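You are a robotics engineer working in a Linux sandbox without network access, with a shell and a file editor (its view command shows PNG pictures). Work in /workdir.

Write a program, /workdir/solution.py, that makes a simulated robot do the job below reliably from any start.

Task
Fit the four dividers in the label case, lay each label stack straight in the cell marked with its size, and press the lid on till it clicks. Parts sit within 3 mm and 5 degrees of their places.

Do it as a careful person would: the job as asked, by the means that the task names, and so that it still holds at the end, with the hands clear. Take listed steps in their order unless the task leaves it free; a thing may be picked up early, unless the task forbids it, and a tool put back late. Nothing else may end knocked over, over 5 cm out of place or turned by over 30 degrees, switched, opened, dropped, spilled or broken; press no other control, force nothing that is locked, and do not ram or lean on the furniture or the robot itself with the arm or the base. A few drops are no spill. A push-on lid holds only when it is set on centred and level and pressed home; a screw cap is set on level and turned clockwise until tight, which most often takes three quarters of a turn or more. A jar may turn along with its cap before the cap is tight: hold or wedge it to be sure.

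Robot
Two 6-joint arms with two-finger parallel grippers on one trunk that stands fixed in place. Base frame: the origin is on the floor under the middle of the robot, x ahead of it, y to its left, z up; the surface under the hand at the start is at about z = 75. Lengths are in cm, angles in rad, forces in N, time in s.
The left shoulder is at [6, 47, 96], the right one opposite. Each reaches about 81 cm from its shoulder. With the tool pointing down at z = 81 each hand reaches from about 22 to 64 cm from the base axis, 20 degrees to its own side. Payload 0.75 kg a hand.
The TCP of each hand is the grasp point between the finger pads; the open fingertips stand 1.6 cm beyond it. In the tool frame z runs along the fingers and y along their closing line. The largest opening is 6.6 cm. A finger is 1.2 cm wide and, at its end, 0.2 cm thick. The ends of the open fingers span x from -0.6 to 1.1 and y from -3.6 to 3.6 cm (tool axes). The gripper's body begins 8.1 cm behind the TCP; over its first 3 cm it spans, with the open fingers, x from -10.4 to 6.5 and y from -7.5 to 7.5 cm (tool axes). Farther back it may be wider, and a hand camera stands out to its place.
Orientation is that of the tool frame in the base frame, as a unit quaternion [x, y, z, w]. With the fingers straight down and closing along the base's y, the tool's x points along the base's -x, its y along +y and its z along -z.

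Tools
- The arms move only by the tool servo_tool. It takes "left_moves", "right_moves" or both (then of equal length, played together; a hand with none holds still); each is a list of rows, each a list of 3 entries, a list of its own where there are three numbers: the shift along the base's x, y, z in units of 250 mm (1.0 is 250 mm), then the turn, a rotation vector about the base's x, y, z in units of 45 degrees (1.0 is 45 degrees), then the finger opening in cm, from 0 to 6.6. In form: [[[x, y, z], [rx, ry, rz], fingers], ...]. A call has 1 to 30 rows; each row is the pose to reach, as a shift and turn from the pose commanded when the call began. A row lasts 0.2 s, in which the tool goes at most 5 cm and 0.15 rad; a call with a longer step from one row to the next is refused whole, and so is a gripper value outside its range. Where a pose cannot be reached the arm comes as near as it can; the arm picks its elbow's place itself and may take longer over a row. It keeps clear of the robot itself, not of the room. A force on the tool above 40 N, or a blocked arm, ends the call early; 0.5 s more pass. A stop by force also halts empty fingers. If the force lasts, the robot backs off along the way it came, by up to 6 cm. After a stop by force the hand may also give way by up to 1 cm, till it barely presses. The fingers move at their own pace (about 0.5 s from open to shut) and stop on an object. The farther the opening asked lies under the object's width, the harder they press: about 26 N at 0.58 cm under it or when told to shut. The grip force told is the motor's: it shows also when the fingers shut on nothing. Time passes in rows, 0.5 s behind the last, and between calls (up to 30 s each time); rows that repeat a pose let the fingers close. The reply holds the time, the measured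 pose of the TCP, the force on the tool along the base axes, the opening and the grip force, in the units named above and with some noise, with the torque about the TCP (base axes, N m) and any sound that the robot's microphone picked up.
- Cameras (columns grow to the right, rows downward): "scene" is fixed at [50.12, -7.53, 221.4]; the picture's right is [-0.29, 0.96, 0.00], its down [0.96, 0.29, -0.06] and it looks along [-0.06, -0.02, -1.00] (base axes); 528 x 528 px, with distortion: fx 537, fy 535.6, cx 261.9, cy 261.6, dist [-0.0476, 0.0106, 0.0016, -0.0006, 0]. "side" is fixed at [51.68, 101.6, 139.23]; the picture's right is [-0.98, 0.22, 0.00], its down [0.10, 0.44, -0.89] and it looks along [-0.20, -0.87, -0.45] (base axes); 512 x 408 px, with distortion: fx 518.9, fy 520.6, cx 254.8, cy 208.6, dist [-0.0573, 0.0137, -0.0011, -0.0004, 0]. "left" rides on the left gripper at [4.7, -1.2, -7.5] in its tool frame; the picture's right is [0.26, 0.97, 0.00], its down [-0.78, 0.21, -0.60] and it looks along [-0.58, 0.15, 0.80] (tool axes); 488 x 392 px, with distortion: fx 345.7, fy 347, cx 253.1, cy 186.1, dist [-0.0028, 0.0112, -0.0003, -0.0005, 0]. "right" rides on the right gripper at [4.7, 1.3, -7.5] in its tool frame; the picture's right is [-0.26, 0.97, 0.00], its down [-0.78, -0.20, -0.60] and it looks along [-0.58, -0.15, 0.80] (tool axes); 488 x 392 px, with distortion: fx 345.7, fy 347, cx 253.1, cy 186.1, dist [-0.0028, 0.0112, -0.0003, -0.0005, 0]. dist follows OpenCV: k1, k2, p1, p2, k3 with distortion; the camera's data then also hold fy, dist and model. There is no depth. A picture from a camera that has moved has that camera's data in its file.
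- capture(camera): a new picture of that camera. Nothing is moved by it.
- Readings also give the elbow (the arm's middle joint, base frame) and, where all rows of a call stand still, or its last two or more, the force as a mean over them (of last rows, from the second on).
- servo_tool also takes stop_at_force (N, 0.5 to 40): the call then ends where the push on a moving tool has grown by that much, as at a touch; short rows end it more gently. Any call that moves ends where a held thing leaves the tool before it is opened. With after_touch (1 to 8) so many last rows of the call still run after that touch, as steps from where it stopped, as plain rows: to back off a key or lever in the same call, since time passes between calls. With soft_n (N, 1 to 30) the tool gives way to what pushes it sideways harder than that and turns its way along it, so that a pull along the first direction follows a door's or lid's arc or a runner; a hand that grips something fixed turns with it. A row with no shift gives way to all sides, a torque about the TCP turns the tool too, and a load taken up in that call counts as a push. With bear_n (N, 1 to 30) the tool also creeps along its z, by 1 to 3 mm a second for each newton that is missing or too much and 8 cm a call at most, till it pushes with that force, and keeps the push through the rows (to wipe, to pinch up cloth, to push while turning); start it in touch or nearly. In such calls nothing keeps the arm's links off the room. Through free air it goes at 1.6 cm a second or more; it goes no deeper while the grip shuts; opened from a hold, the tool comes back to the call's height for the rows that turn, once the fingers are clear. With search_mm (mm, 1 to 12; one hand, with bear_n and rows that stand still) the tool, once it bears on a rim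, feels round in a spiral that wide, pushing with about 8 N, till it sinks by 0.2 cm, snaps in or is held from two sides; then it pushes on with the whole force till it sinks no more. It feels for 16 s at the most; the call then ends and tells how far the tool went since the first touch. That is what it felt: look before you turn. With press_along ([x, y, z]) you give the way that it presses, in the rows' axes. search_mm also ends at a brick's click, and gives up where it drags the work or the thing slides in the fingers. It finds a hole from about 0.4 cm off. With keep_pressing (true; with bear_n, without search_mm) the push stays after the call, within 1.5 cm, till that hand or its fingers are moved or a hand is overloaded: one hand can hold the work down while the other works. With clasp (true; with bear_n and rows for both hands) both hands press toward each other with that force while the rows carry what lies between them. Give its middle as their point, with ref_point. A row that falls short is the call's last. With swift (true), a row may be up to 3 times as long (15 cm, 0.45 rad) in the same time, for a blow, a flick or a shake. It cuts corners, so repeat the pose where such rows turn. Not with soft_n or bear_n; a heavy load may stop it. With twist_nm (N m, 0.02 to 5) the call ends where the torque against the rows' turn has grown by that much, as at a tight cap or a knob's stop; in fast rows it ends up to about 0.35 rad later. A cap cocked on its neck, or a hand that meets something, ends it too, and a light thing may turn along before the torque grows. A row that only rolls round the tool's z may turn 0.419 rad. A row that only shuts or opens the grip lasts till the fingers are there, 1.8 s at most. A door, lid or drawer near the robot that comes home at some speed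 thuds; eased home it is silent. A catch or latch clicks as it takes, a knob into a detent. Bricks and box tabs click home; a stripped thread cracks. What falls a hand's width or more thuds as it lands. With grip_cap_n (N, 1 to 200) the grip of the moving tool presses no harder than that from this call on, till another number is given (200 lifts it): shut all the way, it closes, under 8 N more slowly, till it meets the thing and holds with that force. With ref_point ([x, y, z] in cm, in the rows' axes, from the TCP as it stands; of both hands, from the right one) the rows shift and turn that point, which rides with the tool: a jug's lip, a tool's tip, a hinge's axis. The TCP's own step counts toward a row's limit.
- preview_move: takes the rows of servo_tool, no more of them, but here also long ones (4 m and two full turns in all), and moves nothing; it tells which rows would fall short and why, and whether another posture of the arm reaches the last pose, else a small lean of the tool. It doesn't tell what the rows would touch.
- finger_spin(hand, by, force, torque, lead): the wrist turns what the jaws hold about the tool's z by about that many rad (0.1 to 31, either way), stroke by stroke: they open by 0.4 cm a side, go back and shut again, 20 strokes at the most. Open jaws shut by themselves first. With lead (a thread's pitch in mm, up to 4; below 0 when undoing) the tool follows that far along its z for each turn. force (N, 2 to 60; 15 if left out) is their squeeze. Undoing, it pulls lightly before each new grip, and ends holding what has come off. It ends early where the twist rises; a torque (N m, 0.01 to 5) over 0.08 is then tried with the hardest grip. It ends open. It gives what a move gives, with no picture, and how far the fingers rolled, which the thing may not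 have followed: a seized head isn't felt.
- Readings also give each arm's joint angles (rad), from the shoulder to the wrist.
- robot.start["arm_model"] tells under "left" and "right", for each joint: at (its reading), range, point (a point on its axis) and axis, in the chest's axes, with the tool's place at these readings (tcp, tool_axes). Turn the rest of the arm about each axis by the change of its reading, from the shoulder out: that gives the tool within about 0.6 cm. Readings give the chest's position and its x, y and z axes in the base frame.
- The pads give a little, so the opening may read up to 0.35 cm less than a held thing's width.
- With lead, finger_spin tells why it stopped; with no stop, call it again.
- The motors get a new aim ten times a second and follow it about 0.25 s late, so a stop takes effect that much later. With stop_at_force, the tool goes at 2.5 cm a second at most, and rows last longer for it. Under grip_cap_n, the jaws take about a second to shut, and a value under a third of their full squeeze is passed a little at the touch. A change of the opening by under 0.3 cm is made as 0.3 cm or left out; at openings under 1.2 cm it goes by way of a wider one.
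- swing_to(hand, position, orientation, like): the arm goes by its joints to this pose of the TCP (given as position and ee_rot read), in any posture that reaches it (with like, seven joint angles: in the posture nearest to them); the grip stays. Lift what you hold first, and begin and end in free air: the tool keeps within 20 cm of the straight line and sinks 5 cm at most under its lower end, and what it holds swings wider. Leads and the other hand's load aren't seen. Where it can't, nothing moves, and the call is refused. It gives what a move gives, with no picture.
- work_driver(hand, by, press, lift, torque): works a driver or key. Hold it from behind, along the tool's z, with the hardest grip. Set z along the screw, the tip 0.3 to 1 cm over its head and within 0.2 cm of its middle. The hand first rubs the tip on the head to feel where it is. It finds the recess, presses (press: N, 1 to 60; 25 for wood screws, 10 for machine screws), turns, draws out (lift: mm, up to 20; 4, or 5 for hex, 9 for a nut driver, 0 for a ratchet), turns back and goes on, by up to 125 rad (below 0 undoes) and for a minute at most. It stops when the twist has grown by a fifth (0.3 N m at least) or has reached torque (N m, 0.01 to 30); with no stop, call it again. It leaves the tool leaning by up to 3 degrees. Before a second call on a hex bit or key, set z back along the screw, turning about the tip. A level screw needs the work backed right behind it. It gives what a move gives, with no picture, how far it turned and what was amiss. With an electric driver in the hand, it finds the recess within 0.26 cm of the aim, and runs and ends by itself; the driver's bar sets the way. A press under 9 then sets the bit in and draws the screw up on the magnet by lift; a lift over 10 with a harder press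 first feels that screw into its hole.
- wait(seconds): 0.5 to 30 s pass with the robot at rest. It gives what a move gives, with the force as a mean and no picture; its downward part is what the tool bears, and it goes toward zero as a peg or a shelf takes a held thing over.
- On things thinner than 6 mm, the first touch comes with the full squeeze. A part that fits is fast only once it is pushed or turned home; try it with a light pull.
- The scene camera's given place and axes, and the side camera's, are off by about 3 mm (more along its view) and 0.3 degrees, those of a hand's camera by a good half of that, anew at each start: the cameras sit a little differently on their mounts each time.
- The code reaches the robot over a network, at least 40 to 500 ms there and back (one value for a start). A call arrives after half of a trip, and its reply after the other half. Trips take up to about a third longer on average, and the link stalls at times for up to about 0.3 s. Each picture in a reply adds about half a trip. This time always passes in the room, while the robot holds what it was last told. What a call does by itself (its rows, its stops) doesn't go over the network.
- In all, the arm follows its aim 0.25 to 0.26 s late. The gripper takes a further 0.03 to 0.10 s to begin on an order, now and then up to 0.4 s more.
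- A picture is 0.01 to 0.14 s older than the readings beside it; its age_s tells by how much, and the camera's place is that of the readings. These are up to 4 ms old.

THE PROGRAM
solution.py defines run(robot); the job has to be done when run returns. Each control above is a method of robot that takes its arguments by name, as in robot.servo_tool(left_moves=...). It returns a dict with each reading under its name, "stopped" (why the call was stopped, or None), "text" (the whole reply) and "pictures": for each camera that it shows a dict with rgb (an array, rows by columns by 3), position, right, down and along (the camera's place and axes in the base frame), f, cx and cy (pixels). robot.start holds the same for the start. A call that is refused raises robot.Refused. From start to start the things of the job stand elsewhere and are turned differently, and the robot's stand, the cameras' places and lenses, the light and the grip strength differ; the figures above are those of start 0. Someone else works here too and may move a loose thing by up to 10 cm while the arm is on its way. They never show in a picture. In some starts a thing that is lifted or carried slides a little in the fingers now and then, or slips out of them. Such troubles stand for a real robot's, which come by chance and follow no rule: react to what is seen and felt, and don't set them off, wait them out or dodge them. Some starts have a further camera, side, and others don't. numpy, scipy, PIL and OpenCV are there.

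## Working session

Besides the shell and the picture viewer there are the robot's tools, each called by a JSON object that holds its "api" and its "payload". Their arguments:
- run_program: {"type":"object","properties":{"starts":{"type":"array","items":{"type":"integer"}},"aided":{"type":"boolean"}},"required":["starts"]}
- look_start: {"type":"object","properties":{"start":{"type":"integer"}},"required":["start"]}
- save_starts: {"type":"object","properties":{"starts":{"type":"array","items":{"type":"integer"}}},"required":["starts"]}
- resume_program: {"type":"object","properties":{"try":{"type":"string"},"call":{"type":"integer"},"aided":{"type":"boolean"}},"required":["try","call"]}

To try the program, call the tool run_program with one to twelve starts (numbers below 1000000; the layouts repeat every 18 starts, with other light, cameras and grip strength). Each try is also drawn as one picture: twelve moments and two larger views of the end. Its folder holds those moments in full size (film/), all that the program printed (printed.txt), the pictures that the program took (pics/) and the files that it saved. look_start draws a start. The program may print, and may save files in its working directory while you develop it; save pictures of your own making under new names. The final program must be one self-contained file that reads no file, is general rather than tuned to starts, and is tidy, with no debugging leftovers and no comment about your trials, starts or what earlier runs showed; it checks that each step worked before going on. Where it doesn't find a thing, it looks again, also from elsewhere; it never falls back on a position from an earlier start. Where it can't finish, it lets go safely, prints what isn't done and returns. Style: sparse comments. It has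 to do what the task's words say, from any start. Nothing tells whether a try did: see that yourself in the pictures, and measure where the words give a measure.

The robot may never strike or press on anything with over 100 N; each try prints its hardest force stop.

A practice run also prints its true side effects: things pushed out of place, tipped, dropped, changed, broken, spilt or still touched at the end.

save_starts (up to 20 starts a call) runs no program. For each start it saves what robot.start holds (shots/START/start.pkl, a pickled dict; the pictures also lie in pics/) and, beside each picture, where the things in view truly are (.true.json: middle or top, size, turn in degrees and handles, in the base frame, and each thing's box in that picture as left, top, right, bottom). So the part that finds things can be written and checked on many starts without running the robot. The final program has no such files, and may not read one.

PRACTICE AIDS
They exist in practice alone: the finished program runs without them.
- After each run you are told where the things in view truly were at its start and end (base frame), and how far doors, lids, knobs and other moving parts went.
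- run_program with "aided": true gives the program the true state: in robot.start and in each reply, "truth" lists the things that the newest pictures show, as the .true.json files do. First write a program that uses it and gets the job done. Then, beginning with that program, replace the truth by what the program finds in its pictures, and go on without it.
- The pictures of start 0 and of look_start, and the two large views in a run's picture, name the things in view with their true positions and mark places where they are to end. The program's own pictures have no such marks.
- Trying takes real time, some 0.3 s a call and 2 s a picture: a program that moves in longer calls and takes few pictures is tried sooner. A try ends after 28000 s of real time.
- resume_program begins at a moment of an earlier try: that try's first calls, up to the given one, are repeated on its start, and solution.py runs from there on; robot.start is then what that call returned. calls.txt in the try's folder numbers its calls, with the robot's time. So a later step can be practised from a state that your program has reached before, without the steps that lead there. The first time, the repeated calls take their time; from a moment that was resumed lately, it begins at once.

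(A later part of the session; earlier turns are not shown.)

```bash
cd /workdir && cat src/c_world.py
```

```text
# ---------------------------------------------------------------- what is where

class Body:
    """A pose in a parent body, or in the base frame, with its place in the world's filter."""

    def __init__(self, world, name, shape=None, size=NONE, parent=None, local=None):
        self.world, self.name, self.shape, self.size, self.parent, self.local = world, name, shape, np.array(size), parent, local
        self.length, self.width = max(size[:2]), min(size[:2])
        self.slot, self.play, self.source = world.enter(self), on_table(0.7, 3), None

    @property
    def pose(self):
        return self.parent.pose @ self.local if self.parent else self.local

    def put(self, T, sigma, parent=None):
        self.parent, self.local = parent, inv(parent.pose) @ T if parent else T
        self.world.loosen(self.slot, sigma, keep=0)

    def loosen(self, sigma):
        self.world.loosen(self.slot, sigma)

    def nudge(self, x):
        if self.local is not None:
            self.local = self.local @ twist(x[self.slot])

    def motions(self):
        """For each part of the state that moves the body: slot, centre of turning and the twist it causes."""
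        T = self.pose
        return [(self.slot, T[:3, 3], np.kron(np.eye(2), T[:3, :3]))] + (self.parent.motions() if self.parent else [])


class Sighting:
    """The edge points of some bodies that a view should show."""

    def __init__(self, view, bodies, solids):
        eye, parts = view.eye(), []
        for k, body in enumerate(bodies):
            shape, T = body.shape, body.pose
            to_eye = unit(apply(inv(T), eye[:3, 3]) - shape.point)
            shown = ((to_eye * shape.seen).sum(1) > 0.02) | ~shape.seen.any(1)
            shown &= ((to_eye * shape.unseen).sum(1) < 0.02) | ~shape.unseen.any(1)
            points = apply(T, shape.point)
            uv, depth = view.project(points), apply(inv(eye), points)[:, 2]
            step = 0.02 * view.focal[0] / np.maximum(depth, 1)
            along, out = (view.project(apply(T, shape.point + 0.02 * d)) - uv for d in (shape.along, shape.out))
            normal = unit(along)[:, ::-1] * (-1, 1)
            side = (out * normal).sum(1)
            shown &= (depth > 2) & view.free(uv) & (np.linalg.norm(along, axis=1) > 0.2 * step) & (abs(side) > 0.1 * step)
            shown[shown] = ~self.hidden(eye[:3, 3], points[shown], solids)
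            columns = (np.full(len(uv), k), shape.point, uv, uv - 10 * out, normal * np.sign(side)[:, None],
                       shape.inner, shape.outer, shape.weight)
            parts.append([column[shown] for column in columns])
        self.bodies = bodies
        self.owner, self.point, self.uv, self.inside, self.normal, self.inner, self.outer, self.weight = map(np.concatenate, zip(*parts))
        self.contrast = tone(self.outer) - tone(self.inner)

    @staticmethod
    def hidden(eye, points, solids):
        hit, distance = np.zeros(len(points), bool), np.linalg.norm(points - eye, axis=1)
        for T, size in solids:
            start = apply(inv(T), eye)
            ray = apply(inv(T), points) - start + 1e-9
            a, b = (-size / 2 - start) / ray, (size / 2 - start) / ray
            enter, leave = np.minimum(a, b).max(1), np.maximum(a, b).min(1)
            hit |= ((np.minimum(leave, 1) - enter) * distance > 0.08) & (leave > 0)
        return hit

    def right_hues(self, view):
        """The share of the coloured edges that have their colour inside."""
        want, got = channels(self.inner)[:, 1:], channels(sample(view.sharp, self.inside))[:, 1:]
        strength = (want ** 2).sum(1)
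        gain = np.clip((got * want).sum(1) / (strength + 1e-6), 0.3, 1.2)
        right = np.linalg.norm(got - gain[:, None] * want, axis=1) < 0.28
        coloured = (strength > 0.1) | (self.inner.min(1) > 225)
        return right[coloured].mean() if coloured.sum() > 8 else 1.0

    def points(self):
        poses = np.array([body.pose for body in self.bodies])[self.owner]
        return np.einsum('nij,nj->ni', poses[:, :3, :3], self.point) + poses[:, :3, 3]

    def jacobian(self, view, direction, size):
        """How the points move in the picture, along `direction`, with the state."""
        points = self.points()
        uv = view.project(points)
        slope = np.stack([((view.project(points + 1e-3 * e) - uv) * direction).sum(1) / 1e-3 for e in (X, Y, Z)], 1)
        H = np.zeros((len(points), size))
        for body, share in [(view.camera, -np.ones(len(uv)))] + [(b, self.owner == k) for k, b in enumerate(self.bodies)]:
            for slot, centre, motion in body.motions():
                H[:, slot] += share[:, None] * (np.c_[slope, np.cross(points - centre, slope)] @ motion)
        return uv, H


class World:
    """A Kalman filter over the arms' errors, the cameras' mounts and the poses of all things."""

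    def __init__(self):
        self.members, self.cov = [], np.zeros((0, 0))

    def enter(self, member):
        if member not in self.members:
            self.members.append(member)
        self.cov = np.pad(self.cov, (0, 6))
        return slice(len(self.cov) - 6, len(self.cov))

    def loosen(self, slot, sigma, keep=1.0):
        self.cov[slot] *= keep
        self.cov[:, slot] *= keep
        self.cov[slot, slot] += np.diag(np.square(sigma))

    def solids(self):
        return [(body.pose @ pose(centre), size) for body in self.members
                if isinstance(body, Body) and body.shape and body.local is not None for centre, size in body.shape.boxes]

    def search(self, view, seen):
        """Where the edge points lie in the picture, within what is known of their places."""
        few = np.linspace(0, len(seen.uv) - 1, min(len(seen.uv), 150)).astype(int)
        points, weight = seen.points(), seen.weight[few]
        middle, arm = points.mean(0), seen.uv - seen.uv.mean(0)
        H = np.stack([seen.jacobian(view, e, len(self.cov))[1] for e in np.eye(2)], 1)
        shift, radius = H.mean(0), np.sqrt((arm ** 2).sum(1).mean())
        reach = 2 * int(np.clip(1.5 * np.sqrt(np.linalg.eigvalsh(shift @ self.cov @ shift.T)[1]) + 2, 2, 40))

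        def steps(flow):
            slope = np.einsum('ni,nik->k', flow, H) / (arm ** 2).sum()
            count = int(min(2.5 * np.sqrt(slope @ self.cov @ slope), 0.3) * radius / 3 + 0.5)
            return 3 / radius * np.arange(-count, count + 1)

        def trial(angle, zoom):
            uv = view.project((1 + zoom) * (points - middle) @ turn(Z * angle).T + middle)
            score, offset = view.match(uv[few], seen.normal[few], seen.contrast[few], weight, reach)
            return score, angle, zoom, uv + offset

        angle = max(trial(angle, 0) for angle in steps(arm[:, ::-1] * (-1, 1)))[1]
        return max(trial(angle, zoom) for zoom in steps(arm))[3]

    def slide(self, view, bodies):
        """Shifts long things along their length to where their ends show; tells how far."""
        seen, along = Sighting(view, bodies, self.solids()), bodies[0].pose[:3, 0]

        def merit(shift):
            score, _ = view.match(view.project(seen.points() + shift * along), seen.normal, seen.contrast, seen.weight, 2)
            return score * (1 - 0.02 * shift ** 2)

        shift = max(np.arange(-15, 16) / 10, key=merit)
        DEV.say('  slide', shift, np.array([merit(s) for s in np.arange(-15, 16, 3) / 10]))  #DEV
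        for body in bodies:
            body.local = body.local @ pose(shift * X)
        return shift

    def fit(self, view, bodies, least=0.5):
        """Corrects the state by the bodies' edges in the view, if enough of them are found."""
        before, size = [dict(vars(member)) for member in self.members], len(self.cov)
        x = np.zeros(size)

        def restore():
            for member, state in zip(self.members, before):
                vars(member).update(state)

        def solve(H, miss, weight):
            gain = np.eye(size) + (H.T * weight) @ H @ self.cov
            pull = np.linalg.solve(gain, (H.T * weight) @ (miss + H @ x))
            x[:] = self.cov @ pull
            restore()
            for member in self.members:
                member.nudge(x)
            return gain, x @ pull

        seen = Sighting(view, bodies, self.solids())
        if len(seen.uv) < 12:
            return False
        found = self.search(view, seen)
        for _ in range(2):
            (uv, across), (_, down) = (seen.jacobian(view, e, size) for e in np.eye(2))
            solve(np.r_[across, down], (found - uv).T.ravel(), 1 / len(uv))
        for reach in (6, 4, 2.5, 2):
            seen = Sighting(view, bodies, self.solids())
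            if len(seen.uv) < 12:
                restore()
                return False
            offset, trust = view.find_edges(seen.uv, seen.normal, seen.outer - seen.inner, reach)
            found = seen.uv + offset[:, None] * seen.normal
            for _ in range(3):
                uv, H = seen.jacobian(view, seen.normal, size)
                miss = ((found - uv) * seen.normal).sum(1)
                gain, surprise = solve(H, miss, trust / (1 + (3.5 * miss / reach) ** 2) ** 2)
        share = np.average((abs(miss) < 1.2) & (trust > 0.1), weights=seen.weight)
        DEV.fit(locals())  #DEV
        if share < least or surprise > 80 or seen.right_hues(view) < 0.45:
            restore()
            return False
        cov = self.cov @ np.linalg.inv(gain)
        self.cov = (cov + cov.T) / 2
        return True


# ---------------------------------------------------------------- arms

DOWN = np.diag([-1.0, 1.0, -1.0])
TIP = np.array([0.3, 0, 1.75])
UPPER_ARM, FOREARM, HAND = np.array([5.97, 0, 29.98]), 30.0, 19.95
REACH = 58.3


def hand(tip, heading, tilt, lean=0.0):
    """Tool pose with the fingertips at `tip` and the wrist leaning by `tilt` toward `heading` and by `lean` to its left."""
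    R = turn(Z * heading * DEG) @ turn(-X * lean * DEG) @ turn(Y * tilt * DEG) @ DOWN
    return pose(tip - R @ TIP, R)


class Arm:
    """Moves the true tool, as the filter knows it, and makes up for the joints' dead bands."""
    DEAD_BAND = np.array([3.0, 14.0, 6.5, 2.0, 3.0, 2.0]) / 1000
    COMPLIANCE = 4.5e-5
    WOBBLE = spread(0.07, 0.25)

    def __init__(self, robot, world, name):
        self.robot, self.world, self.name, self.side = robot, world, name, 1 if name == 'left' else -1
        self.shoulder = np.array([6.0, 47.0 * self.side, 96.0])
        self.offset, self.wobble, self.slack = np.zeros((3, 6))
        self.offset_slot, self.wobble_slot = world.enter(self), world.enter(self)
        world.loosen(self.offset_slot, np.array([1.2, 1.0, 1.2, 3.0, 1.5, 2.5]) * DEG)
        world.loosen(self.wobble_slot, self.WOBBLE)
        along = unit(np.array([-0.5765, 0.1533 * self.side, 0.8025]))
        right = unit(np.cross(along, Z))
        mount = pose((4.7, -1.25 * self.side, -7.5), np.c_[right, np.cross(along, right), along])
        self.camera = Body(world, 'camera', parent=self, local=mount)
        self.camera.loosen(spread(0.17, 0.15))
        self.fingers, self.fingers_seen = Body(world, 'fingers', parent=self, local=pose()), 0
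        self.read(robot.start)
        self.aim, self.opening, self.load = self.forward(self.q)[0], 6.6, None

    def forward(self, q):
        """Tool pose and Jacobian at these joint angles."""
        R, p, axes = np.eye(3), self.shoulder, []
        roll = -self.side * Z
        for angle, axis, link in zip(q, (roll, Y, Y, roll, Y, roll), (NONE, UPPER_ARM, FOREARM * Z, NONE, NONE, HAND * Z)):
            axes.append((p, R @ axis))
            R = R @ cv2.Rodrigues(axis * angle)[0]
            p = p + R @ link
        at, axis = np.swapaxes(axes, 0, 1)
        return pose(p, R), np.c_[np.cross(axis, p - at), axis].T

    def joints(self, T):
        """Joint angles for a tool pose, elbow up."""
        x, y, z = apply(T, -HAND * Z) - self.shoulder
        upper, span = np.linalg.norm(UPPER_ARM), np.linalg.norm((x, y, z))
        bend = np.arccos(np.clip((span ** 2 - upper ** 2 - FOREARM ** 2) / (2 * upper * FOREARM), -1, 1))
        pitch = np.arctan2(np.hypot(x, y), z) - np.arctan2(FOREARM * np.sin(bend), upper + FOREARM * np.cos(bend))
        bearing, kink = np.arctan2(y, x), np.arctan2(UPPER_ARM[0], UPPER_ARM[2])
        wrist = (turn(Z * bearing) @ turn(Y * (pitch + bend))).T @ T[:3, :3]
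        a, b, c = Rotation.from_matrix(wrist).as_euler('ZYZ')
        return np.array([-self.side * bearing, pitch - kink, bend + kink, -self.side * a, b, -self.side * c])

    def stretch(self, T):
        """Distance of the wrist from the shoulder."""
        return np.linalg.norm(apply(T, -HAND * Z) - self.shoulder)

    def reaches(self, T, margin=0.0):
        q = self.joints(T) - self.offset
        return self.stretch(T) < REACH - margin and q[1] < 1.15 and 0.25 < q[4] < 2.1 and abs(q[5]) < 2.95 - 0.05 * margin

    def within_reach(self, T):
        """T, drawn toward the shoulder as far as need be."""
        toward = unit((self.shoulder - apply(T, -HAND * Z)) * (1, 1, 0))
        return pose(toward * 1.03 * max(0, self.stretch(T) - REACH + 0.3)) @ T

    def read(self, reply):
        told = pose(reply[self.name + '_position'], Rotation.from_quat(reply[self.name + '_ee_rot']).as_matrix())
        self.q = self.joints(told)
        self.gap, self.force = reply[self.name + '_finger_gap'], np.array(reply[self.name + '_force'])
        self.nudge(np.zeros(len(self.world.cov)))

    def nudge(self, x):
        self.offset, self.wobble = self.offset + x[self.offset_slot], self.wobble + x[self.wobble_slot]
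        T, self.jacobian = self.forward(self.q + self.offset)
        self.pose = shifted(T, self.wobble)

    def motions(self):
        return [(self.offset_slot, self.pose[:3, 3], self.jacobian), (self.wobble_slot, self.pose[:3, 3], np.eye(6))]

    def plan(self, targets, pace):
        """Poses to command on the way through the targets: straight over short ways, by the joints over long ones."""
        way = diff(targets[-1], self.pose)
        keep = np.exp(-np.linalg.norm(way[:3]) / 10 - np.linalg.norm(way[3:]) / 0.4)
        self.world.loosen(self.wobble_slot, self.WOBBLE * np.sqrt(1.03 - keep ** 2), keep)
        self.wobble = self.wobble * keep
        path = [self.q + self.offset]
        for target in targets:
            first, last = path[-1], self.joints(shifted(target, -self.wobble))
            start = self.forward(first)[0]
            way = diff(self.forward(last)[0], start)
            angle = max(np.linalg.norm(way[3:]), abs(last - first)[5] - abs(last - first)[3])
            count = int(1.2 * max(np.linalg.norm(way[:3]) / pace, angle / min(0.135, pace / 8))) + 1
            straight = np.linalg.norm(way[:2]) < 6 and angle < 0.5
            for f in np.interp(np.arange(1, count + 1) / count, (0, 0.7, 1), (0, 0.84, 1)):
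                path.append(self.joints(shifted(start, way * f)) if straight else first + (last - first) * f)
        aims = [self.aim]
        for before, after in zip(path, path[1:]):
            slack, self.slack = self.slack, np.clip(self.slack + (after - before) / 0.001, -1, 1)
            reverses = pace < 2.5 and (self.DEAD_BAND * abs(self.slack - slack)).max() > 0.01
            for q in (before, after) if reverses else (after,):
                way = diff(self.forward(q - self.offset + self.DEAD_BAND * self.slack)[0], aims[-1])
                count = int(max(np.linalg.norm(way[:3]) / 4.95, np.linalg.norm(way[3:]) / 0.149)) + 1
                aims += [shifted(aims[-1], way * (k + 1) / count) for k in range(count)]
        return aims[1:]

    def harder(self, force):
        """The command that makes the tool, where it is, press down harder by this force."""
        return self.forward(self.joints(self.aim) - self.COMPLIANCE * force * self.jacobian[2])[0]

    def swivel(self, way):
        """The command that shifts the tool sideways and turns it about the upright by the wrist alone."""
        step = np.r_[NONE, np.linalg.solve(self.jacobian[[0, 1, 5], 3:], way[[0, 1, 5]])]
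        slack, self.slack = self.slack, np.clip(self.slack + step / 0.001, -1, 1)
        return self.forward(self.joints(self.aim) + step + self.DEAD_BAND * (self.slack - slack))[0]

    def row(self, aim):
        way = diff(aim, self.aim)
        return [list(way[:3] / 25), list(way[3:] / (np.pi / 4)), self.opening]

    def anchor(self, gain):
        """In free air, the arm's rest shows where its command lies."""
        self.aim = shifted(self.aim, gain * diff(self.forward(self.q + self.DEAD_BAND * self.slack)[0], self.aim))
```

```bash
cd /workdir && cat src/d_job.py
```

```text
# ---------------------------------------------------------------- the job

class Job:
    def __init__(self, robot):
        self.robot, self.world = robot, World()
        self.left, self.right = self.arms = [Arm(robot, self.world, name) for name in ('left', 'right')]
        self.case = Body(self.world, 'case', case_shape(), (WALL, CASE[1]))
        self.lid = Body(self.world, 'lid', lid_shape(BEIGE), HANDLE)
        self.stacks = [Body(self.world, size, stack_shape(colour), STACK) for size, (colour, _) in SIZES.items()]
        self.dividers = [Body(self.world, name, divider_shape(length), (length, THICK))
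                         for name, length in (('long divider', LONG), ('short divider', SHORT)) * 2]
        self.todo = self.dividers[::2] + self.dividers[1::2] + self.stacks + [self.lid]
        self.rack = self.tray = self.relay = None
        self.snapped = False

    # ---- moving

    def play(self, aims, pause=0, **options):
        """Commands each arm's list of poses; tells why it stopped early, if it did."""
        count = max(map(len, aims.values())) + pause
        aims = {arm: rows + rows[-1:] * (count - len(rows)) for arm, rows in aims.items()}
        for first in range(0, count, 30):
            moves = {arm.name + '_moves': [arm.row(aim) for aim in rows[first:first + 30]] for arm, rows in aims.items()}
            reply = self.robot.servo_tool(**moves, **options)
            self.snapped |= 'snap' in reply['text'] or 'click' in reply['text']
            DEV.reply = reply  #DEV
            for arm in self.arms:
                arm.read(reply)
            for arm, rows in aims.items():
                arm.aim = rows[first:first + 30][-1]
            if reply['stopped']:
                for arm in aims:
                    arm.anchor(1.0)
                return reply['stopped']

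    def move(self, ways, pace=4.2, touching=False, **options):
        """Takes each arm through its list of tool poses."""
        aims = {arm: arm.plan(targets, pace) if targets else [arm.aim] for arm, targets in ways.items()}
        stopped = self.play(aims, **options)
        DEV.move(locals())  #DEV
        for arm in self.arms:
            if arm.load and arm.gap < 0.4 * arm.load.width:
                thing, arm.load = arm.load, None
                thing.put(thing.pose, thing.play)
                thing.play = on_table(0.7, 3)
                raise Trouble('it left the fingers')
        if stopped:
            raise Trouble(stopped)
        if not touching:
            for arm in ways:
                arm.anchor(1.0 if len(aims[arm]) > 3 else 0.6)

    def go(self, arm, *targets, **options):
        self.move({arm: targets}, **options)

    def press(self, arm, force):
        """Bears down in steps till the arm feels this force or something snaps home."""
        for _ in range(4 + int(force / 3)):
            lack = force - np.linalg.norm(arm.force)
            if lack < 1.5 or self.snapped or self.play({arm: [arm.harder(min(0.8 * lack, 4))]}, pause=1):
                break
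            DEV.say('  press', arm.force, arm.pose[:3, 3], self.snapped)  #DEV

    def bear(self, arm, force):
        self.play({arm: [arm.harder(share * force) for share in (0.4, 0.7, 1)]}, pause=1)

    def settle(self, arm, target, shift, angle, tries=3):
        """Corrects the tool's pose till it lies within these limits, given along and across the fingers and in height."""
        level = turn(Z * yaw_of(target))
        for _ in range(tries):
            miss = diff(target, arm.pose)
            if (abs(miss[:3] @ level) < shift).all() and np.linalg.norm(miss[3:]) < angle * DEG:
                break
            self.go(arm, target, pace=2.0)

    def trim(self, arm, target, axes=(X, Y), tries=6):
        """Lines the tool up along these of its axes and in yaw with the wrist, whose joints have the least play."""
        level = np.array(axes) @ turn(Z * yaw_of(target)).T
        for _ in range(tries):
            miss = diff(target, arm.pose)
            miss[:3] = np.clip(level @ miss[:3], -0.4, 0.4) @ level
            if np.linalg.norm(miss[:3]) + 8 * abs(miss[5]) < 0.09:
                break
            self.play({arm: [arm.swivel(0.85 * miss)]}, pause=1)
        DEV.say('    trim', _, level @ diff(target, arm.pose)[:3], diff(target, arm.pose)[5] / DEG)  #DEV

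    def grip(self, arm, opening, **options):
        arm.opening = opening
        self.go(arm, touching=True, pause=1, **options)

    def lift(self, arm, height=3.0, pace=1.0):
        self.go(arm, arm.within_reach(raised(arm.pose, height)), pace=pace)

    def over(self, arm, target, height=TABLE + 11):
        """A way to the target that crosses the things at a safe height."""
        if np.linalg.norm(diff(target, arm.pose)[:2]) < 2:
            return [target]
        return [arm.within_reach(raised(T, height - T[2, 3])) for T in (arm.pose, target) if T[2, 3] < height - 0.5] + [target]

    def aside(self, arm):
        """A waiting pose clear of the other arm's work."""
        return hand((34, self.case.pose[1, 3] + 9 + 30 * arm.side, 90), 90 * arm.side, 20)

    def approach(self, arm, target):
        other = self.right if arm is self.left else self.left
        self.move({arm: self.over(arm, arm.within_reach(target)), other: self.over(other, self.aside(other))})

    def park(self):
        self.move({arm: self.over(arm, hand((12, 22 * arm.side, 98), 90 * arm.side, 0), TABLE + 18) for arm in self.arms})

    # ---- looking

    def view(self, arm):
        view = View(self.robot.capture(camera=arm.name)['pictures'][arm.name], arm.camera)
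        if arm.gap > 6 and arm.fingers_seen < 3:
            arm.fingers.shape = fingers_shape(arm.gap)
            arm.fingers_seen += self.world.fit(view, [arm.fingers], least=0.55)
        for other in self.arms:
            view.cover(other.pose, finger_hulls(other.gap) + (BODY_HULLS if other is not arm else []))
        return view

    def spot(self, view, *bodies, least=0.5):
        """Fits things, allowing for a push or a slide since they were last seen."""
        for share in (0.07, 1):
            for body in bodies:
                body.loosen(share * body.play)
            if self.world.fit(view, bodies, least):
                return True
        return False

    def sight(self, arm, thing):
        """Measures a thing with this hand's camera."""
        view = self.view(arm)
        if thing is self.case or thing in self.dividers and thing.parent:
            thing, seen = self.case, self.spot(view, self.case, least=0.6)
        elif thing in self.dividers:
            racked = [divider for divider in self.dividers if not divider.parent]
            seen = self.spot(view, *racked, least=0.35)
            if seen and self.world.slide(view, racked):
                self.spot(view, *racked, least=0.35)
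        else:
            seen = self.spot(view, thing, least=0.45)
        if not seen:
            raise Trouble(f'the {thing.name} is not where it was')

    def aim_camera(self, arm, point, bearing, elevation, distance):
        """Tool pose whose camera sees the point from that side, just ahead of the open fingers."""
        away = turn(Z * bearing * DEG) @ turn(-Y * elevation * DEG) @ X
        right = turn(Z * bearing * DEG) @ -Y
        R = np.c_[right, np.cross(-away, right), -away] @ turn(-X * 7 * DEG)
        return arm.within_reach(pose(point + distance * away, R) @ inv(arm.camera.local))

    def watch_pose(self, bearing):
        return self.aim_camera(self.left, apply(self.case.pose, 2 * Z), bearing, 38, 30)

    def overviews(self, bodies, closer):
        """Pictures from above: the scene camera's, and the hands' from over where the things were and along the table."""
        known = [body.pose[:3, 3] for body in bodies if body.local is not None]
        places = [None] + known[:1] + [np.array([42, y, TABLE]) for y in (15, -10, -40)]
        for place in places[1:] + places[:1] if closer else places:
            self.park()
            if place is None:
                yield View(self.robot.capture(camera='scene')['pictures']['scene'])
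            else:
                arm = self.left if place[1] > 0 else self.right
                self.go(arm, self.aim_camera(arm, place, 90 * arm.side, 80, 36))
                yield self.view(arm)

    def survey(self, bodies, closer=False):
        """Finds things anew, looking from elsewhere for those that do not show."""
        for view in self.overviews(bodies, closer):
            found = self.find_case(view, bodies) + self.find_lid(view, bodies) + self.find_dividers(view, bodies)
            found += self.find_stacks(view, [stack for stack in self.stacks if stack in bodies])
            bodies = [body for body in bodies if body not in found]
            if not bodies:
                return
        raise Trouble('not found: ' + ', '.join(body.name for body in bodies))

    def floor(self, xy):
        """Height of the ground at a place."""
        trays = [(T, size) for T, size in ((self.rack, RACK), (self.tray, TRAY)) if T is not None]
        on_tray = self.tray is None or any((abs((xy - T[:2, 3]) @ T[:2, :2]) < size / 2).all() for T, size in trays)
        return TRAY_FLOOR if on_tray else TABLE

    def find_case(self, view, wanted):
        if self.case not in wanted:
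            return []
        plan, sketch = Plan(view, TABLE + CASE_FLOOR), list(self.case.shape.sketch)
        for thing in self.dividers + self.stacks:
            if thing.parent is self.case:
                sketch.append((*thing.local[:2, 3], *abs(thing.local[:2, :2]) @ thing.size[:2], DARK))
                if thing in self.stacks:
                    sketch.append((*thing.local[:2, 3], STACK[0], BAND, SIZES[thing.name][0]))
        scores, turns = plan.scores(sketch, YAWS)
        if self.case.local is not None:
            scores *= np.linalg.norm(plan.xy - self.case.pose[:2, 3], axis=2) < 16
        score, xy, yaw = plan.best(scores, turns)
        DEV.say('case', score, xy, yaw / DEG)  #DEV
        if score < 0.45:
            return []
        self.case.put(flat(*xy, TABLE, yaw), on_table(0.5, 2))
        return [self.case]

    def find_lid(self, view, wanted):
        if self.lid not in wanted:
            return []
        plan = Plan(view, TRAY_FLOOR + HANDLE[2] - 0.5)
        scores, turns = plan.scores(self.lid.shape.sketch, YAWS)
        score, xy, yaw = plan.best(scores * plan.plain(10), turns)
        DEV.say('lid', score, xy, yaw / DEG)  #DEV
        if score < 0.5:
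            return []
        self.lid.put(flat(*xy, self.floor(xy), yaw), on_table(0.6, 3))
        return [self.lid]

    def find_dividers(self, view, wanted):
        slots = {divider: RACK[1] / 2 - (k + 1) * RACK_PITCH for k, divider in enumerate(self.dividers) if divider in wanted}
        if not slots:
            return []
        plan = Plan(view, TRAY_FLOOR + 0.5 * HIGH)
        sketch = [(0, 0, *(RACK + 3), DARK), (0, 0, *RACK, BEIGE)] + [(0, y, SHORT, 0.4, GREY) for y in slots.values()]
        score, xy, yaw = plan.best(*plan.scores(sketch, YAWS / 2))
        DEV.say('rack', score, xy, yaw / DEG)  #DEV
        if score < 0.4:
            return []
        self.rack = flat(*xy, TRAY_FLOOR, yaw)
        for divider, y in slots.items():
            divider.put(self.rack @ pose(y * Y), on_table(0.45, 1.5))
        return list(slots)

    def find_stacks(self, view, stacks):
        if not stacks or self.case.local is None:
            return []
        plan = Plan(view, TRAY_FLOOR + STACK[2] - 0.2)
        hue = cv2.blur(plan.map, (9, 9))[..., 1:]
        hue -= np.median(hue[(abs(hue).max(2) < 0.2) & plan.plain(2)], 0)
        light = tone(plan.rgb).max(2)
        ends = cv2.erode(cv2.blur(light, (1, 7)), np.ones((1, 3)))
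        ends = np.maximum(np.roll(ends, 8, 1), np.roll(ends, -8, 1))
        banded = cv2.dilate(np.clip((cv2.blur(light, (9, 7)) - ends) / 0.3, 0, 1), np.ones((3, 3)))
        banded *= ~plan.inside(self.case.pose, CASE)
        maps = []
        for stack in stacks:
            scores, turns = plan.scores(stack.shape.sketch, YAWS[::2])
            want = 0.62 * channels(SIZES[stack.name][0])[1:]
            maps.append((scores * banded / (1 + ((hue - want) ** 2).sum(2) / (0.12 + 0.25 * np.linalg.norm(want)) ** 2), turns))
        middle = np.median([plan.best(*m)[1] for m in maps], 0) if self.tray is None else self.tray[:2, 3]
        merit = np.array([scores * (np.linalg.norm(plan.xy - middle, axis=2) < 24) for scores, _ in maps])
        found = []
        while merit.max() > 0.15:
            k = merit.max((1, 2)).argmax()
            score, xy, yaw = plan.best(merit[k], maps[k][1])
            merit[k], merit[:, np.linalg.norm(plan.xy - xy, axis=2) < 2.6] = -1, -1
            stacks[k].put(flat(*xy, self.floor(xy), yaw), on_table(0.5, 5))
            found.append(stacks[k])
            DEV.say(stacks[k].name, score, xy, yaw / DEG)  #DEV
        return found

    def calibrate(self, case):
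        """Learns the arms' errors from the case, seen from two sides."""
        seen = []
        for near, heading, tilt, bearing in (((0, -1, 12), -90, 33, 125), ((-6, -2, 8), -35, 10, 90)):
            above = self.right.within_reach(hand(case.pose[:3, 3] + near, heading, tilt))
            self.move({self.right: [above], self.left: [self.watch_pose(bearing)]})
            seen.append([self.spot(self.view(arm), case, least=0.6) for arm in (self.right, self.left)])
        if not np.any(seen, 0).all():
            raise Trouble('it is not in sight')
```

```bash
cd /workdir && cat src/e_steps.py
```

```text
    # ---- taking and letting go

    def clasp(self, arm, thing, grasp, opening, squeeze=200):
        """Grips the thing with the tool at `grasp` in its frame."""
        def above(height):
            return arm.within_reach(raised(thing.pose @ grasp, height))

        arm.opening = 6.6
        self.approach(arm, above(6))
        self.sight(arm, thing)
        self.go(arm, above(2.5), pace=1.5)
        self.sight(arm, thing)
        DEV.true(self, thing, 'pick')  #DEV
        arm.opening = opening
        self.go(arm, above(1.6), pace=1.5, pause=1)
        self.settle(arm, above(1.6), (0.3, 0.2, 0.3), 1.0)
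        self.go(arm, above(0), pace=1.0)
        self.settle(arm, above(0), (0.2, 0.12, 0.15), 1.0)
        self.grip(arm, 0, grip_cap_n=squeeze)
        if not 0.4 * thing.width < arm.gap < thing.width + 0.5:
            raise Trouble('it is not between the fingers')

    def take(self, arm, thing, grasp, opening, squeeze=200):
        self.clasp(arm, thing, grasp, opening, squeeze)
        closing = abs(grasp[:3, 1]).round()
        slide = diff(inv(thing.pose) @ arm.pose, grasp) * np.r_[1 - closing, closing]
        arm.load, thing.play = thing, np.r_[0.6 * (1 - closing) + 0.04, (5 * closing + 0.7) * DEG]
        thing.source = thing.pose
        thing.put(arm.pose @ inv(shifted(grasp, slide)), 0.3 * thing.play + spread(0.02, 0.2), arm)
        self.lift(arm)

    def release(self, arm, opening, parent=None):
        thing, arm.load = arm.load, None
        thing.put(thing.pose, spread(0.1, 0.5), parent)
        thing.play = on_table(0.5, 3)
        self.grip(arm, opening, grip_cap_n=200)
        self.lift(arm)

    def set_down(self, arm, place):
        thing = arm.load
        self.go(arm, *self.over(arm, arm.within_reach(raised(place, 3) @ inv(thing.local)), TABLE + 8.5))
        self.spot(self.view(arm), thing)
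        self.go(arm, raised(place, -0.1) @ inv(thing.local), pace=1.0, touching=True)
        if thing.pose[2, 3] > place[2, 3] + 0.8:
            raise Trouble('something is in its way')
        self.release(arm, thing.width + 1.3)
        thing.put(flat(*thing.pose[:2, 3], place[2, 3], yaw_of(thing.pose)), on_table(0.3, 4))

    def put_back(self, arm):
        self.set_down(arm, arm.load.source)

    def bring(self, thing, place, height, bearing=None):
        """Carries the held thing over its place, with the left hand's camera watching from this side."""
        arm = thing.parent
        if not arm.reaches(self.carry_to(thing, place), -0.7):
            self.put_back(arm)
            raise Trouble('its place is out of reach')
        ways = {arm: self.over(arm, arm.within_reach(self.carry_to(thing, raised(place, height))), TABLE + 9)}
        if bearing:
            self.left.opening, ways[self.left] = 6.6, [self.watch_pose(bearing)]
        self.move(ways)

    def carry_to(self, thing, place):
        """Tool pose that brings the held thing to this place in the case's frame."""
        return self.case.pose @ place @ inv(thing.local)

    def misfit(self, thing, place):
        """Shift and turn of the thing from its place in the case, in the place's axes."""
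        return diff(inv(self.case.pose @ place) @ thing.pose, pose())

    def watch(self, lid):
        """Measures the case and the lid over it with the left hand's camera; tells whether the case shows."""
        view = self.view(self.left)
        shows = self.spot(view, self.case, least=0.55)
        self.spot(view, lid, least=0.45)
        DEV.true(self, lid, 'rel', flat(0, 0, LID_SEAT))  #DEV
        return shows

    # ---- case

    def draw_case(self):
        """Draws the case nearer by its near wall where the far cells lie out of reach."""
        case = self.case

        def reached(shift):
            cells = [pose(-shift * X) @ case.pose @ self.cell(stack) for stack in self.stacks if stack in self.todo]
            return all(self.plan_stack(self.right, cell, cell)[0] < 50 for cell in cells)

        way = next((shift for shift in np.arange(0, 15, 0.5) if reached(shift)), 15)
        if way:
            DEV.say('draw', way)  #DEV
            arm, grasp = self.right, hand(np.array([(WALL - CASE[0]) / 2, 0, CASE[2] - 0.7]), -90, 10)
            self.clasp(arm, case, grasp, 1.4, squeeze=14)
            start = arm.pose
            self.go(arm, pose(-(way + 0.5) * X) @ start, pace=0.5, touching=True)
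            case.put(pose(diff(arm.pose, start)[:3] * (1, 1, 0)) @ case.pose, on_table(0.3, 2))
            self.grip(arm, 1.2, grip_cap_n=200)
            self.lift(arm)
            arm.opening = 6.6
            self.lift(arm, 5, 3)
            self.sight(arm, case)

    # ---- dividers

    def seat(self, divider):
        row = 1 if self.dividers.index(divider) < 2 else -1
        if divider.length == LONG:
            return flat(row * PITCH[0] / 2, 0, CASE_FLOOR, row * np.pi / 2)
        return flat(0, row * PITCH[1] / 2, CASE_FLOOR)

    def slanted(self, divider, gap, height, slope=0.0, across=0.0):
        """A place over the seat, given by the divider's leading lower corner: its gap to the wall and its height."""
        half = divider.length / 2
        return self.seat(divider) @ pose((gap - half - 0.05, across, height), turn(-Y * slope)) @ pose(half * X)

    def rest(self, divider):
        """A place beside the slots where the divider lies on the far rim and on the floor or a long divider."""
        gap, (reach, height) = 1.2, (1.2, 0) if divider.length == LONG else (4.8, HIGH)
        slope = (DEPTH - height) / (divider.length + 0.1 - reach)
        return self.slanted(divider, gap, height - (reach - gap) * slope, np.arctan(slope), np.sign(inv(self.seat(divider))[1, 3]))

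    def take_divider(self, divider):
        arm, options = self.right, []
        for heading, flip, tilt in itertools.product((0, 180), (0, np.pi), range(-20, 31, 5)):
            grasp = hand(0.5 * Z, heading, tilt)
            pick = divider.pose @ flat(0, 0, 0, flip) @ grasp
            put, rest = (self.case.pose @ place(divider) @ grasp for place in (self.seat, self.rest))
            if put[1, 0] > -0.5 and all(arm.reaches(raised(T, h), 1) for T in (pick, put, rest) for h in (0, 4)):
                options.append((abs(tilt - 15) + 4 * abs(arm.joints(pick) - arm.joints(put))[5], grasp, flip))
        if not options:
            raise Trouble('it or its place is out of reach')
        _, grasp, flip = min(options, key=lambda option: option[0])
        divider.local = divider.local @ flat(0, 0, 0, flip)
        self.take(arm, divider, grasp, 2.0)

    def gauge(self, divider):
        """Presses the held divider down at its rest, which sets its slope and height in the fingers."""
        arm, rest = self.right, self.rest(divider)
        self.bring(divider, rest, 6.5 - rest[2, 3])
        self.sight(arm, self.case)
        DEV.true(self, divider, 'held', self.seat(divider))  #DEV
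        self.go(arm, self.carry_to(divider, raised(rest, 1)), pace=1.0)
        self.go(arm, self.carry_to(divider, rest), pace=0.6, touching=True)
        self.bear(arm, 10)
        self.go(arm, arm.pose, touching=True)
        self.sight(arm, self.case)
        off = self.misfit(divider, rest)
        DEV.say('  rest', off / spread(1, 1))  #DEV
        divider.put(self.case.pose @ rest @ twist(off * (1, 1, 0, 1, 0, 1)), spread(0.03, 0.2), arm)
        DEV.true(self, divider, 'gauged', self.seat(divider))  #DEV

    def touch_wall(self, divider):
        """Slides the leading end over its ribs till it pushes the case, which tells where that end is."""
        arm, seat, slope = self.right, self.seat(divider), 0.7 / divider.length
        near, goal, beyond = (self.slanted(divider, gap, 2.28, slope) for gap in (0.7, 0, -0.45))
        self.go(arm, raised(arm.pose, 0.5), self.carry_to(divider, near), pace=0.6)
        self.settle(arm, self.carry_to(divider, near), (0.3, 0.15, 0.12), 0.7)
        for _ in range(6):
            before = self.case.pose @ seat
            self.go(arm, self.carry_to(divider, beyond), pace=0.4, touching=True)
            if not -0.22 < self.misfit(divider, goal)[2] < 0.22:
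                DEV.true(self, divider, 'missed', seat)  #DEV
                self.go(arm, raised(self.carry_to(divider, near), max(0, self.misfit(divider, goal)[2])), pace=0.6)
                self.settle(arm, self.carry_to(divider, near), (0.3, 0.15, 0.12), 0.7)
                self.sight(arm, self.case)
                continue
            self.case.loosen(np.r_[0.3 * abs(seat[:3, 0]), 0.5 * DEG * Z])
            self.sight(arm, self.case)
            DEV.true(self, divider, 'pushed', seat)  #DEV
            divider.local = divider.local @ pose(-self.misfit(divider, goal)[0] * X)
            DEV.say('  case went', (inv(before) @ self.case.pose @ seat)[0, 3])  #DEV
            if (inv(before) @ self.case.pose @ seat)[0, 3] < -0.15:
                return
        raise Trouble('it does not meet the wall')

    def push_home(self, divider):
        """Levels the divider between the rim and the ribs, lines it up, rocks it into its slots and lowers it."""
        arm, seat = self.right, self.seat(divider)

        def at(gap, height, slope=0.0, across=0.0):
            return self.carry_to(divider, self.slanted(divider, gap, height, slope, across))

        self.trim(arm, at(0, 2.2), [Y], 2)
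        self.go(arm, at(-0.1, 2.05, 0.6 / divider.length), at(-0.15, 2.15), pace=0.25, touching=True)
        self.case.loosen(np.r_[0.15 * abs(seat[:3, 0]), 0.3 * DEG * Z])
        self.sight(arm, self.case)
        DEV.true(self, divider, 'level', seat)  #DEV
        self.trim(arm, at(0, 2.15), [Y])
        DEV.peek(self, divider, 'entry', seat)  #DEV
        self.go(arm, at(0, 1.7), pace=0.25, touching=True)
        DEV.peek(self, divider, 'in', seat)  #DEV
        for across in (0.2, -0.2, 0):
            self.trim(arm, at(0, 1.7, across=across), [Y], 2)
            DEV.peek(self, divider, 'rocked', seat)  #DEV
        for height in (1.3, 0.9, 0.5, -0.1):
            self.go(arm, at(0.05, height), pace=0.4, touching=True)
            DEV.peek(self, divider, 'lower', seat)  #DEV
            if self.misfit(divider, seat)[2] > height + 0.45:
                break
        else:
            self.bear(arm, 4)
        DEV.say('  down', self.misfit(divider, seat) / spread(1, 1), arm.force)  #DEV
        if self.misfit(divider, seat)[2] > 0.3:
            raise Trouble('it sticks above its place')
        self.go(arm, arm.pose, touching=True)
        self.release(arm, 1.3, self.case)
        divider.put(self.case.pose @ seat, spread(0.03, 0.2), self.case)
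        DEV.peek(self, divider, 'placed', seat)  #DEV

    def fit_divider(self, divider):
        if not self.right.load:
            self.draw_case()
            self.take_divider(divider)
        self.gauge(divider)
        self.touch_wall(divider)
        self.push_home(divider)

    # ---- stacks

    def cell(self, stack):
        return flat(*PITCH * SIZES[stack.name][1], CASE_FLOOR)

    def plan_stack(self, arm, source, goal, rough=False):
        """Cost and grasp for moving a stack; a rough grasp may be a little askew."""
        options = [(np.inf, None)]
        skews = range(0, 16, 5) if rough else [0]
        for tilt, lean, skew in itertools.product((10, 15, 20, 25, 30, 35), skews, skews):
            grasp = hand((STACK[2] - 0.7) * Z, (90 + skew) * arm.side, tilt, lean * arm.side)
            room = REACH - max(arm.stretch(raised(T @ grasp, h)) for T in (source, goal) for h in (0, 3))
            if room > 0.3 and all(arm.reaches(T @ grasp) for T in (source, goal)):
                options.append((tilt + 3 * lean + 4 * skew + 15 * max(0, 2 - room), grasp))
        return min(options, key=lambda option: option[0])

    def pass_on(self, stack):
        """The left hand sets the stack down where the right one reaches it."""
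        arm, options = self.left, []
        for yaw in range(0, -36, -5):
            goal = flat(*self.relay, TRAY_FLOOR, yaw * DEG)
            cost, grasp = self.plan_stack(arm, stack.pose, goal, rough=True)
            options.append((cost + self.plan_stack(self.right, goal, self.case.pose @ self.cell(stack))[0] - 0.3 * yaw, goal, grasp))
        cost, goal, grasp = min(options, key=lambda option: option[0])
        if cost == np.inf:
            raise Trouble('it is out of reach')
        self.take(arm, stack, grasp, 3.8, squeeze=14)
        self.set_down(arm, goal)

    def fetch_stack(self, stack):
        self.draw_case()
        goal = self.case.pose @ self.cell(stack)
        if all(self.plan_stack(arm, stack.pose, goal)[1] is None for arm in self.arms):
            self.pass_on(stack)
        arm = min(self.arms, key=lambda arm: self.plan_stack(arm, stack.pose, goal)[0])
        grasp = self.plan_stack(arm, stack.pose, goal)[1]
        if grasp is None:
            raise Trouble('it is out of reach')
        if stack.parent:
            self.take(arm, stack, raised(grasp, self.clearance(stack, grasp).clip(0, 0.25)), 3.3, squeeze=14)
        else:
            self.take(arm, stack, grasp, 3.8, squeeze=14)

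    def clearance(self, stack, tool):
        """Height from which a stack is let go; beside a wall, tilted fingers have no room to go deeper."""
        tilt = np.arccos(-tool[2, 2]) / DEG
        return np.interp(tilt * abs(SIZES[stack.name][1][0]), (10, 15, 35), (-0.03, 0.07, 0.53))

    def lay_stack(self, stack):
        cell, colour = self.cell(stack), SIZES[stack.name][0]
        if stack.parent not in self.arms:
            self.fetch_stack(stack)
        arm, stack.shape = stack.parent, stack_shape(colour)
        self.bring(stack, cell, 5.5)
        for height in (3.0, 1.1):
            view = self.view(arm)
            if not self.spot(view, self.case, least=0.6) and height > 2:
                raise Trouble('the case is not where it was')
            self.spot(view, stack)
            DEV.true(self, stack, 'rel', cell)  #DEV
            self.go(arm, self.carry_to(stack, raised(cell, height)), pace=1.0)
            self.settle(arm, self.carry_to(stack, raised(cell, height)), (0.2, 0.2, 0.3), 1.5)
        height = self.clearance(stack, arm.pose)
        self.go(arm, self.carry_to(stack, raised(cell, max(height, 0.2))), pace=0.6)
        self.settle(arm, self.carry_to(stack, raised(cell, max(height, 0.15))), (0.1, 0.1, 0.2), 1.2)
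        if height < 0.05:
            self.go(arm, self.carry_to(stack, raised(cell, height)), pace=0.6, touching=True)
        off = self.misfit(stack, cell)
        DEV.say('  down', off / spread(1, 1), height)  #DEV
        if off[2] > height + 0.6:
            raise Trouble('something is in its way')
        self.release(arm, arm.gap + 0.4, self.case)
        stack.shape = band_shape(colour)
        stack.put(self.case.pose @ cell @ flat(*off[:2], 0, off[5]), on_table(0.15, 2), self.case)
        arm.opening = 6.6
        self.lift(arm, 3, 4)
        view = self.view(arm)
        self.spot(view, self.case, least=0.6)
        if not self.spot(view, stack):
            raise Trouble('it does not show in its cell')
        DEV.true(self, stack, 'placed', cell)  #DEV
        off = self.misfit(stack, cell)
        if np.hypot(*off[:2]) > 0.24 or abs(off[5]) > 3.5 * DEG:
            raise Trouble('it lies askew')

    # ---- lid

    def close_lid(self, lid):
        arm, seat = self.right, flat(0, 0, LID_SEAT)
        if not arm.load:
            grasps = [hand((LID[2] + 0.35) * Z, -90, tilt) for tilt in range(0, 31, 5)]
            grasps = [g for g in grasps if all(arm.reaches(raised(T @ g, 4), 1) for T in (lid.pose, self.case.pose @ seat))]
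            if not grasps:
                raise Trouble('it is out of reach')
            lid.shape = lid_shape(BEIGE)
            self.take(arm, lid, grasps[0], 3.5)
        lid.shape, self.snapped = lid_shape(DARK), False
        self.bring(lid, seat, 4.5, 125)
        shows = self.watch(lid)
        self.move({arm: [self.carry_to(lid, raised(seat, 2.5))], self.left: [self.watch_pose(90)]})
        if not (self.watch(lid) and shows):
            raise Trouble('the case is not where it was')
        for _ in range(3):
            self.settle(arm, self.carry_to(lid, raised(seat, 1.0)), (0.08, 0.08, 0.2), 0.5, 4)
            self.watch(lid)
            self.settle(arm, self.carry_to(lid, raised(seat, 0.9)), (0.08, 0.08, 0.2), 0.5)
            self.go(arm, self.carry_to(lid, raised(seat, 0.1)), pace=0.4, touching=True)
            self.press(arm, 36)
            if not self.snapped:
                self.play({arm: [arm.harder(12)]}, pause=2)
            DEV.say('snapped', self.snapped, arm.force, self.misfit(lid, seat) / spread(1, 1))  #DEV
            if self.snapped:
                break
            self.lift(arm, 2)
            self.watch(lid)
        else:
            raise Trouble('it does not click')
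        self.go(arm, arm.pose, touching=True)
        self.release(arm, 3.5, self.case)
        DEV.true(self, lid, 'placed', seat)  #DEV

    # ---- the whole job

    def regroup(self, thing, closer):
        """Backs off and finds the case and what is loose anew."""
        for arm in self.arms:
            if arm.pose[2, 3] < TABLE + 7:
                if not arm.load:
                    self.grip(arm, min(arm.gap + 0.4, 6.6))
                self.lift(arm, 4)
        kind = next((group for group in (self.dividers, self.stacks) if thing in group), [thing])
        self.survey([body for body in {*kind, self.case} if not body.parent], closer)

    def attempt(self, step, thing):
        for count in range(6):
            DEV.say('==', thing.name, count); DEV.save(self)  #DEV
            try:
                if count:
                    self.regroup(thing, closer=count % 3 == 0)
                return step(thing)
            except Trouble as trouble:
                print(f'{thing.name}: {trouble}')
                DEV.trouble(self, thing)  #DEV
        raise Trouble(f'gave up on the {thing.name}')

    def prepare(self):
        self.survey([self.case] + self.todo)
        places = np.array([stack.pose[:2, 3] for stack in self.stacks])
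        self.tray, self.relay = flat(*places.mean(0), TRAY_FLOOR), places[places.sum(1).argmin()] - 0.5
        self.attempt(self.calibrate, self.case)

    def work(self):
        while self.todo:
            thing, step = self.todo[0], self.close_lid
            if thing in self.dividers:
                step = self.fit_divider
            elif thing in self.stacks:
                step = self.lay_stack
                thing = min(self.todo[:-1], key=lambda stack: np.linalg.norm(stack.pose[:2, 3] - self.relay))
            self.attempt(step, thing)
            self.todo.remove(thing)

    def leave(self):
        """Puts back what is still held and takes the hands away."""
        for arm in self.arms:
            with contextlib.suppress(Trouble, self.robot.Refused):
                if arm.load:
                    self.put_back(arm)
            with contextlib.suppress(Trouble, self.robot.Refused):
                if arm.load:
                    self.release(arm, arm.gap + 1)
        with contextlib.suppress(Trouble, self.robot.Refused):
            self.park()


def run(robot):
    job = Job(robot)
    try:
        job.prepare()
        job.work()
    except (Trouble, robot.Refused) as trouble:
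        print(f'{trouble}; not done: ' + ', '.join(thing.name for thing in job.todo))
    job.leave()
```

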